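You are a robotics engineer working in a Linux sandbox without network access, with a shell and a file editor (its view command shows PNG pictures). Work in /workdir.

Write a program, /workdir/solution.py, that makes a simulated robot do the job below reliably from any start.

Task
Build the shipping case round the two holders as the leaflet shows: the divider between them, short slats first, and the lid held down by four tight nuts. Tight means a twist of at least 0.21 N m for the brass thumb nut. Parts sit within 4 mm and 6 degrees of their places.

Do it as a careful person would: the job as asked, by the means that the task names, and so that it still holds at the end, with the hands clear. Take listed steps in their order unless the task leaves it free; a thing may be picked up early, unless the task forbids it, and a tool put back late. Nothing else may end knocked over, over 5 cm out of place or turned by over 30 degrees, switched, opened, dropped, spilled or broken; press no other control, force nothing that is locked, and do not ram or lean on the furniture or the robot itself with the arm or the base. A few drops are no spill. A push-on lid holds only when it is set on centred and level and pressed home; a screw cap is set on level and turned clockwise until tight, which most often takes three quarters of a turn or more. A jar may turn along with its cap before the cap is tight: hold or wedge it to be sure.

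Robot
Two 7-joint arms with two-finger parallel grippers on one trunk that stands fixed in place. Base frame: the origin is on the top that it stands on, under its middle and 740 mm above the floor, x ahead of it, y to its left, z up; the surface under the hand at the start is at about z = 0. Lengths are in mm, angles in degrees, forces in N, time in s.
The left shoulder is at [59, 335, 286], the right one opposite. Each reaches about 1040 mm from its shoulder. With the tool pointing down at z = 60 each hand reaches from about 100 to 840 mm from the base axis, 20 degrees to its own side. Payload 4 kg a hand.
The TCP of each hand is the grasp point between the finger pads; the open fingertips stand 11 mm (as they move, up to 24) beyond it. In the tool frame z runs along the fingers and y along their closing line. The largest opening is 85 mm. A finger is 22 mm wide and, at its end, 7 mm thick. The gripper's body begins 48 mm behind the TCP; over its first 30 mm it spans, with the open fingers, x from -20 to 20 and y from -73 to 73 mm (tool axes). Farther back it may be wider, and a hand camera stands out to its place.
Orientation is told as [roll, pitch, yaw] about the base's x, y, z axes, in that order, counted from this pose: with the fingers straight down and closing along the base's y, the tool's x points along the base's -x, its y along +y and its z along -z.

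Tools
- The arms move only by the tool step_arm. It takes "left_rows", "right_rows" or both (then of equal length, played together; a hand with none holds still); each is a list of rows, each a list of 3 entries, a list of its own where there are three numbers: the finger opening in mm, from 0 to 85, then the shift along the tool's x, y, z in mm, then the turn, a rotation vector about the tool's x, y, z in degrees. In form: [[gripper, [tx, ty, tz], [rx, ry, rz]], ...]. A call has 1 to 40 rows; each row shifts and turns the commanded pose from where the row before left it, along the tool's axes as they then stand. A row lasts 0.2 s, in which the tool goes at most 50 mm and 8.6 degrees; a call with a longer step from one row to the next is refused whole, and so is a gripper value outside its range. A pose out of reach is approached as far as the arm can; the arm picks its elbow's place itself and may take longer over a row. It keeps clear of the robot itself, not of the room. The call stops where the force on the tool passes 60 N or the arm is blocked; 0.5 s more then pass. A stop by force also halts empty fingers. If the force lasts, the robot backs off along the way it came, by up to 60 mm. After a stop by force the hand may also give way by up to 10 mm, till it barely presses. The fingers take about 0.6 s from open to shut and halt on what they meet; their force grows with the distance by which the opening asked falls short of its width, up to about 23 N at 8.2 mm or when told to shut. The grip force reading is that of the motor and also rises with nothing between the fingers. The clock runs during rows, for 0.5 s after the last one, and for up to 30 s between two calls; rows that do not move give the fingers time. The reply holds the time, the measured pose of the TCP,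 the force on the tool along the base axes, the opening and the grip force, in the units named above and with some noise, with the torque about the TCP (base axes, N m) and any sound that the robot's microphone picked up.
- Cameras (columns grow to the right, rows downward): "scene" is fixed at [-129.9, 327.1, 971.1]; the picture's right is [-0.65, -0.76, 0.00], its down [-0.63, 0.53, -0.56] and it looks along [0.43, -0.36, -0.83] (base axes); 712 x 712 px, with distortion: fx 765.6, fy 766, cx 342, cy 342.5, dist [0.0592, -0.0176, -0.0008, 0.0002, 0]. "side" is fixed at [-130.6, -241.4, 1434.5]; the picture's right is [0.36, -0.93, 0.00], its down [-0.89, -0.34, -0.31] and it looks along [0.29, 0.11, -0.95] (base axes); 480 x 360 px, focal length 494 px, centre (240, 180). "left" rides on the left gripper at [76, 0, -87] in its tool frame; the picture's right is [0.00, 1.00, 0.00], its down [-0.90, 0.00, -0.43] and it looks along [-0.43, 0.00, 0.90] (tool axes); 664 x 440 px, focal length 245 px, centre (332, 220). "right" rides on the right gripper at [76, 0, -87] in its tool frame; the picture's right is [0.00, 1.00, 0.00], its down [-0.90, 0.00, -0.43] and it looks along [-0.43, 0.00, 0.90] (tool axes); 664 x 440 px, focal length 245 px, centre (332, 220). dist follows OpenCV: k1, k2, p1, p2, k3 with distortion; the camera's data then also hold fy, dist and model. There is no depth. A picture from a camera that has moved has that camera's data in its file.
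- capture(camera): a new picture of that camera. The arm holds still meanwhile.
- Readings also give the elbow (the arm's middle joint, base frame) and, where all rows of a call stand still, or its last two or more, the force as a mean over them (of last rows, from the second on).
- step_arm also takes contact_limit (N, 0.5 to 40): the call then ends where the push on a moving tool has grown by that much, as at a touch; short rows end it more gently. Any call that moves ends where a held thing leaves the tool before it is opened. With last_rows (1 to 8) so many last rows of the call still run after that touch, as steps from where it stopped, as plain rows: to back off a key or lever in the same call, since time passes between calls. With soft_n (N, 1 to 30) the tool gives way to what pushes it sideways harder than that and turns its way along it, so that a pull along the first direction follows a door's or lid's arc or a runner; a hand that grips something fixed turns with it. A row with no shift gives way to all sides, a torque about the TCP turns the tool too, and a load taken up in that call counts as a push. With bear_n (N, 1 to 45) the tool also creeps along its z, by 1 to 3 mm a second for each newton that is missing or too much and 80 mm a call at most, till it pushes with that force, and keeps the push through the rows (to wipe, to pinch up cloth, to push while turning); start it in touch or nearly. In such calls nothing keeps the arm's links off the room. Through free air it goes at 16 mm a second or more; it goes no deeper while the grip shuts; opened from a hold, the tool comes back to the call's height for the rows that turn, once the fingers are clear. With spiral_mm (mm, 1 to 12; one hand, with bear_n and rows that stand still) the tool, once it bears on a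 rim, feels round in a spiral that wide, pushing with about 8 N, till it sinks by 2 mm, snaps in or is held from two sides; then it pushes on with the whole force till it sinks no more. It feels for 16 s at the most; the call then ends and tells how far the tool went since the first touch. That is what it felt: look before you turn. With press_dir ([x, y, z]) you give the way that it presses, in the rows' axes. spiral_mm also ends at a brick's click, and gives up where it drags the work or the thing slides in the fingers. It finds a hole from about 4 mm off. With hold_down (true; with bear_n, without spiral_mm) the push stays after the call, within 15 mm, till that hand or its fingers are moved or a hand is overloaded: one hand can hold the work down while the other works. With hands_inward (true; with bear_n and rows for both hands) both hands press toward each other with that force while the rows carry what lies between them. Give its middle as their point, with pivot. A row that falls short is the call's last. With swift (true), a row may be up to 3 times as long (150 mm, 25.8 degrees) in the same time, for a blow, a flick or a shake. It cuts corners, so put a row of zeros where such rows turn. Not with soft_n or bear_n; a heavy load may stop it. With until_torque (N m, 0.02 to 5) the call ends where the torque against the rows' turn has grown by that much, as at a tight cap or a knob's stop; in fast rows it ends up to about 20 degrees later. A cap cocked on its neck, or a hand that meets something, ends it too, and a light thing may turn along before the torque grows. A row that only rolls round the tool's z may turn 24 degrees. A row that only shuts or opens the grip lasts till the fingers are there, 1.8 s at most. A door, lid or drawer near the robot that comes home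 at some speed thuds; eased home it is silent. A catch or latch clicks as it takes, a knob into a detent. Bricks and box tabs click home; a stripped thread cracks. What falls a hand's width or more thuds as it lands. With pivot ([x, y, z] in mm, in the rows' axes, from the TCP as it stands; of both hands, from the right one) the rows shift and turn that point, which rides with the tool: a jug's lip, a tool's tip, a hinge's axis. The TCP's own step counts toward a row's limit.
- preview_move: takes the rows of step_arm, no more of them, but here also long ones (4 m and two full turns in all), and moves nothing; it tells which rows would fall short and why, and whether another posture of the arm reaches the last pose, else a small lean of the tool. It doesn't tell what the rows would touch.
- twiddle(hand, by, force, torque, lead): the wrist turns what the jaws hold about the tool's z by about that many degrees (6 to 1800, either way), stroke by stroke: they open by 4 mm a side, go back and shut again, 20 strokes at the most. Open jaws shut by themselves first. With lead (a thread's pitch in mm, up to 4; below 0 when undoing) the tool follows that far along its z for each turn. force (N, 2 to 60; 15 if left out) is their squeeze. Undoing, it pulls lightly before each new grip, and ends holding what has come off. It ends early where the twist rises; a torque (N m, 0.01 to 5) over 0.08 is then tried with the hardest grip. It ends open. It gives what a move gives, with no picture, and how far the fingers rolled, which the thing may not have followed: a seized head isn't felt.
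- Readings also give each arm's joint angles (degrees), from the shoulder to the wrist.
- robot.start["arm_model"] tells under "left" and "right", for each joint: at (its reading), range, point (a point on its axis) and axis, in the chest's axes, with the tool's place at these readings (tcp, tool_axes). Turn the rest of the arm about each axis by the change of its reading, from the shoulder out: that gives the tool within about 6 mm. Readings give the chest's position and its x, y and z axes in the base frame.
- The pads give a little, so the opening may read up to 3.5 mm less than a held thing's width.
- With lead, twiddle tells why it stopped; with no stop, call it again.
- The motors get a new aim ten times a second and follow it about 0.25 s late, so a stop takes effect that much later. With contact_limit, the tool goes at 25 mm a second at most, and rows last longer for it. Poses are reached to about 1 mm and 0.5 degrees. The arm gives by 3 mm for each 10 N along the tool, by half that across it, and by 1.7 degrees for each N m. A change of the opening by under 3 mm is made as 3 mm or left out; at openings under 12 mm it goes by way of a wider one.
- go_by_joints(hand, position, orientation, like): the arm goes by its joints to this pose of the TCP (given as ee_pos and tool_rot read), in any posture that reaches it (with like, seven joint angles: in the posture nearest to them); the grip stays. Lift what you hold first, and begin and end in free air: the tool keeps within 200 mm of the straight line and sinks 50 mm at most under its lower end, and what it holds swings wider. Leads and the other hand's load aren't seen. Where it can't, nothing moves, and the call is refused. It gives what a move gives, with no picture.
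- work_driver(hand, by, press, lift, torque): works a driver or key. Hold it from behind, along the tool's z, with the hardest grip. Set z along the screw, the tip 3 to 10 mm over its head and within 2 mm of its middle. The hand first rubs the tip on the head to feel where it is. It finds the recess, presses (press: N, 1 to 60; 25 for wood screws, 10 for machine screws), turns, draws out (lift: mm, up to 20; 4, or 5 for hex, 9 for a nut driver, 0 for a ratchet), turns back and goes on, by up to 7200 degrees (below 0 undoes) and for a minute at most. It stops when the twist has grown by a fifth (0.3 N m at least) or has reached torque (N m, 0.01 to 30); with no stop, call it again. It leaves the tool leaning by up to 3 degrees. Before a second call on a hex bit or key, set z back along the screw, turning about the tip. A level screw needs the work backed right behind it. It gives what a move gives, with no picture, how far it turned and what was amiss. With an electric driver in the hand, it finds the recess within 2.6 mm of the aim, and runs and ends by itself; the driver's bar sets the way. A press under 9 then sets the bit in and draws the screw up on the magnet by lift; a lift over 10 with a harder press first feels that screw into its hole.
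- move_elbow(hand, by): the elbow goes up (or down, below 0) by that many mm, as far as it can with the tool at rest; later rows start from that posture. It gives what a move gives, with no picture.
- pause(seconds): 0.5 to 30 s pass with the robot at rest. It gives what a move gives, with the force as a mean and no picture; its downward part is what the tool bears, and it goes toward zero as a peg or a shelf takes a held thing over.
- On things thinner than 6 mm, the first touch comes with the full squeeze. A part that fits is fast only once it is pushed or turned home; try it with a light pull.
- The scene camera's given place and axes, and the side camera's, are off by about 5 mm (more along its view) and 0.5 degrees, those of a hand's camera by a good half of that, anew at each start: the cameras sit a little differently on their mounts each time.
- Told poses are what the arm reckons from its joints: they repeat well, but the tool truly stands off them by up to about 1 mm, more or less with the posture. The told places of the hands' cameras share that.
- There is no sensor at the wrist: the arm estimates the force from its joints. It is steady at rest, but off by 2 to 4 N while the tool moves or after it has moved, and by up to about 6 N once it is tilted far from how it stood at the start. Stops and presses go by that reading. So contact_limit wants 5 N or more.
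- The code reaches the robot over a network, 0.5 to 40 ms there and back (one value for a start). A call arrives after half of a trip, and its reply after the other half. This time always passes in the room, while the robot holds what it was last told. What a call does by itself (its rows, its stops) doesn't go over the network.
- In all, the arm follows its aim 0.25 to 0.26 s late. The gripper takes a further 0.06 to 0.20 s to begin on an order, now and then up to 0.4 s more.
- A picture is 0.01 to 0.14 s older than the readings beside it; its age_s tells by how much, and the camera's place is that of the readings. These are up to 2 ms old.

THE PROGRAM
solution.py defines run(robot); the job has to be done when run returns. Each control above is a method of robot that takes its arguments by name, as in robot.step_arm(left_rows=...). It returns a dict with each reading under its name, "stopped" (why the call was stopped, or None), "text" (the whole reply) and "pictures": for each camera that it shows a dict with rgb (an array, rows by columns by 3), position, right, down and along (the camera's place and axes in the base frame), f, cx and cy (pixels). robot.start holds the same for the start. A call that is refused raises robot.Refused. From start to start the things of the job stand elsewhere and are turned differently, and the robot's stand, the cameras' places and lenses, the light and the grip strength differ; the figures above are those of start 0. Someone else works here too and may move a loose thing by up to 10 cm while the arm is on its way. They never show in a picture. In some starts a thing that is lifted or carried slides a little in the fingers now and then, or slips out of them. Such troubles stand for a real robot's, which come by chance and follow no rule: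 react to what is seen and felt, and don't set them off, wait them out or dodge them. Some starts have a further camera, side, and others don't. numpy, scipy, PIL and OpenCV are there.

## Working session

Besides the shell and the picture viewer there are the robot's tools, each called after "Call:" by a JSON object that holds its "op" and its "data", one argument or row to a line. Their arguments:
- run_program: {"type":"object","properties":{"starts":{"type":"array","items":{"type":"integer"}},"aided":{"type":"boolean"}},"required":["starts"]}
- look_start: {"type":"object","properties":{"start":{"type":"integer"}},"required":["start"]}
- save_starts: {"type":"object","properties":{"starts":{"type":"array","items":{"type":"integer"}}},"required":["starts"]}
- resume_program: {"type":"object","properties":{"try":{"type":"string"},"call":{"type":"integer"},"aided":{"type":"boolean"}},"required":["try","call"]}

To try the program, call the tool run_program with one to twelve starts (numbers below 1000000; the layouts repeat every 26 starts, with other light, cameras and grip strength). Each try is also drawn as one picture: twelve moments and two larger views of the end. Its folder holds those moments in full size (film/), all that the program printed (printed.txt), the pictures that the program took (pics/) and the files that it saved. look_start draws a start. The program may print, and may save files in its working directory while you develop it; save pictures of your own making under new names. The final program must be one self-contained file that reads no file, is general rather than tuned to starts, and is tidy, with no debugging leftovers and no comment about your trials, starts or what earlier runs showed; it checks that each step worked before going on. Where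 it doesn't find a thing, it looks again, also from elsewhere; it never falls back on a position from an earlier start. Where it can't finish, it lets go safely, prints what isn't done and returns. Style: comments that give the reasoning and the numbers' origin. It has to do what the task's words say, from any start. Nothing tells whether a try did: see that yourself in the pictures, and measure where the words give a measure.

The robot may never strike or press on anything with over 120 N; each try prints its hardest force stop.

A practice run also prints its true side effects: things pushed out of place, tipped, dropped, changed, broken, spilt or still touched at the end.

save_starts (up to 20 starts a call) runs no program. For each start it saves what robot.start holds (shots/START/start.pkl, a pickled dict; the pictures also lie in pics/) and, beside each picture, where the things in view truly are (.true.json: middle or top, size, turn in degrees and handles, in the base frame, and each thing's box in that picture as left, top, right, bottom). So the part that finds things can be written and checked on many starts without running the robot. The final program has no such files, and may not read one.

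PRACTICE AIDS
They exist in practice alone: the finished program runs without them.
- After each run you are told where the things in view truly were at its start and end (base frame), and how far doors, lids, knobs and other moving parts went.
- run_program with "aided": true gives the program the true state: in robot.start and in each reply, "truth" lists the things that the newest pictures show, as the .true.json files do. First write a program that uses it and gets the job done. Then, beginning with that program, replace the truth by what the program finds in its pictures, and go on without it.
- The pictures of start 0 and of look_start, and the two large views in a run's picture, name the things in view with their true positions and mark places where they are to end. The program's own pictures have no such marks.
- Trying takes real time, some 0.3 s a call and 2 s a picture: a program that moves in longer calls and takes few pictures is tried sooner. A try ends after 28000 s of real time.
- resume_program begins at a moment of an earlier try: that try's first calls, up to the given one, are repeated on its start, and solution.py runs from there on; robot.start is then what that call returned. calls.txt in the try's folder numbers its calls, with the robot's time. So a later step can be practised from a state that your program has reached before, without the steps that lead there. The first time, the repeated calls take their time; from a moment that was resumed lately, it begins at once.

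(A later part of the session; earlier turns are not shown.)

View /workdir/tmp/o.png

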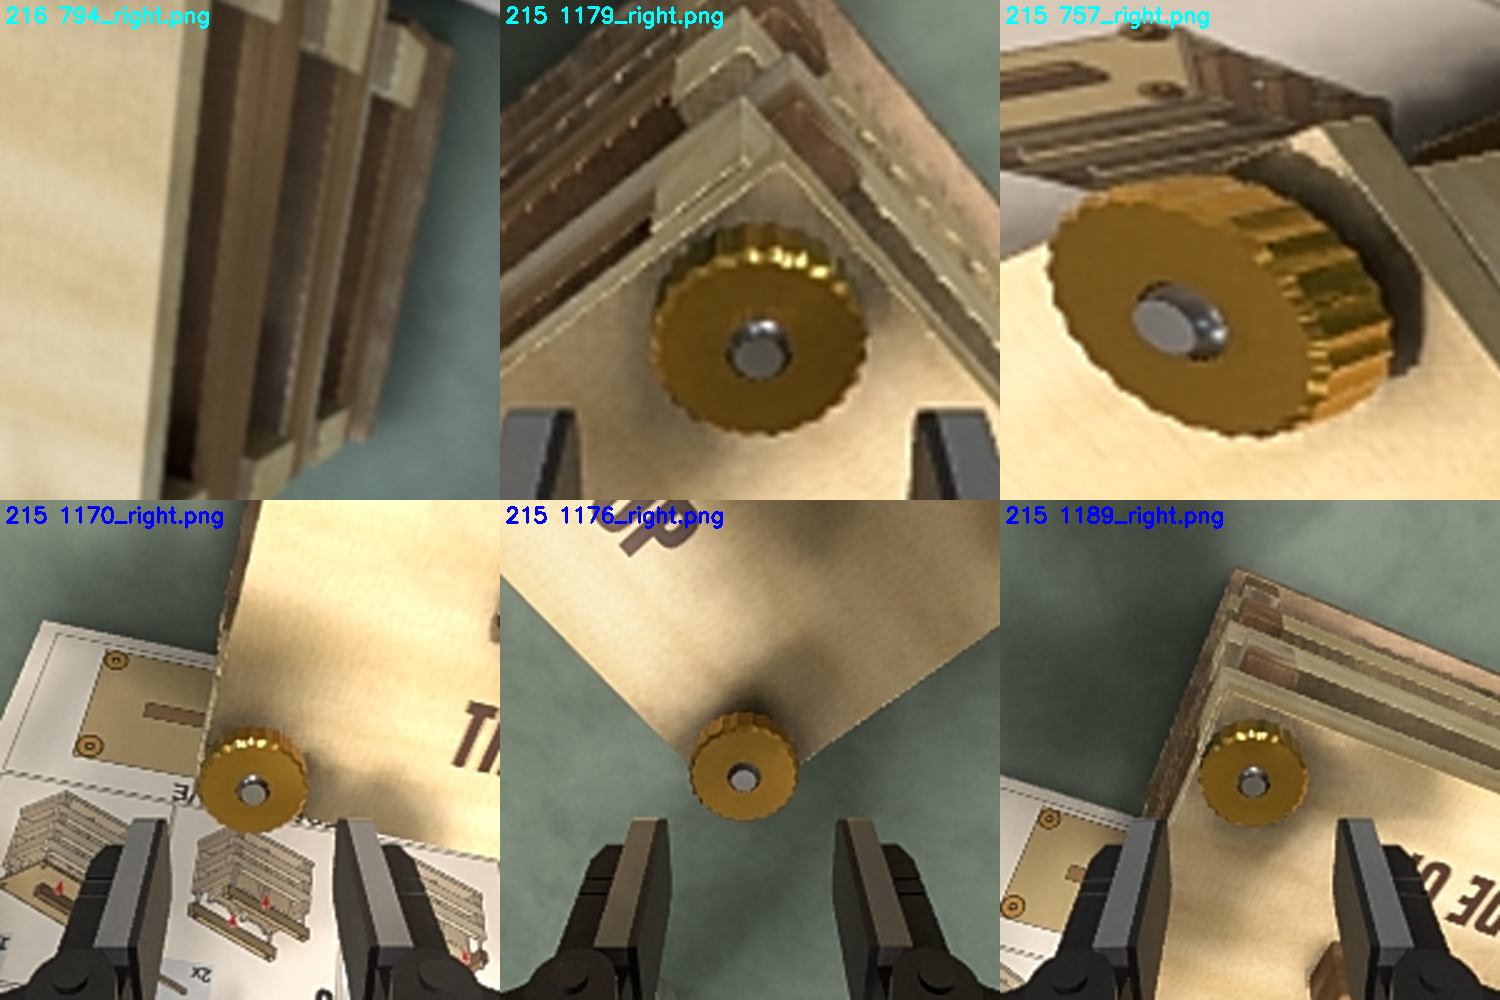

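```bash
cd /workdir && md5sum solution.py dev_bak74/solution_run74.py && wc -l solution.py && python3 -m py_compile solution.py && echo compiled && grep -nE "open\(|pickle|np\.load|imwrite|imread|truth|\.save\(" solution.py; grep -nE "^(import|from) " solution.py; sed -n 1,40p solution.py
```

```text
db72325d27eef960d0cf2fabc3236d47  solution.py
db72325d27eef960d0cf2fabc3236d47  dev_bak74/solution_run74.py
2040 solution.py
compiled
8:import collections
9:import contextlib
10:import copy
11:import functools
12:import itertools
14:import cv2
15:import numpy as np
16:from scipy import ndimage
17:from scipy.spatial.transform import Rotation
"""Builds the shipping case: divider, two holders, twelve slats, lid and four thumb nuts.

All seeing is done with the hand cameras. Their mounts are calibrated first; after that every
part is found by laying its known edges over the pictures, on the table before it is gripped
and again in the fingers before it is set down. Lengths are in mm, angles in degrees; a pose
is a 4 x 4 matrix.
"""
import collections
import contextlib
import copy
import functools
import itertools

import cv2
import numpy as np
from scipy import ndimage
from scipy.spatial.transform import Rotation

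# Sizes of the parts, triangulated from close pictures. The case's frame lies on the table
# under the middle of its floor, with x along the short side and y along the long one.
ROD_X, ROD_Y, ROD_TOP, ROD_RADIUS = 62.0, 103.0, 199.0, 4.0
PLATE_X, PLATE_Y = 77.0, 118.0          # half sizes of the floor and of the lid
FLOOR_TOP, RAIL_TOP, BLOCK_TOP = 12.0, 34.0, 36.0
SLAT_WIDTH, SLAT_HEIGHT, HOLE_RADIUS = 18.0, 27.0, 5.1
LID_THICKNESS, HANDLE_TOP = 8.0, 34.0
LID_SEAT = FLOOR_TOP + 6 * SLAT_HEIGHT
NUT_RADIUS, NUT_HEIGHT, THREAD_PITCH = 13.0, 15.0, 1.25
NUT_SEAT = LID_SEAT + LID_THICKNESS
THREAD_TOP = 190.0                      # a nut slides over the rod's plain tip down to here
HOLDER_Y = 47.0                         # middles of the blocks that the holders go over
HOLDER_HEIGHT, HOLDER_TAPER = 158.0, 3.8
DIVIDER_HEIGHT, STAND_BOTTOM = 140.0, 6.0
TABLE_Y = 580.0                         # the table is 1200 wide, and the case stands within 20 of its middle
RODS = [np.array([sx * ROD_X, sy * ROD_Y]) for sy in (-1, 1) for sx in (1, -1)]

X, Y, Z = np.eye(3)
GRAZING = 0.06                          # the sine of the flattest angle at which a face still shows


# ---------------------------------------------------------------- poses and solids
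```

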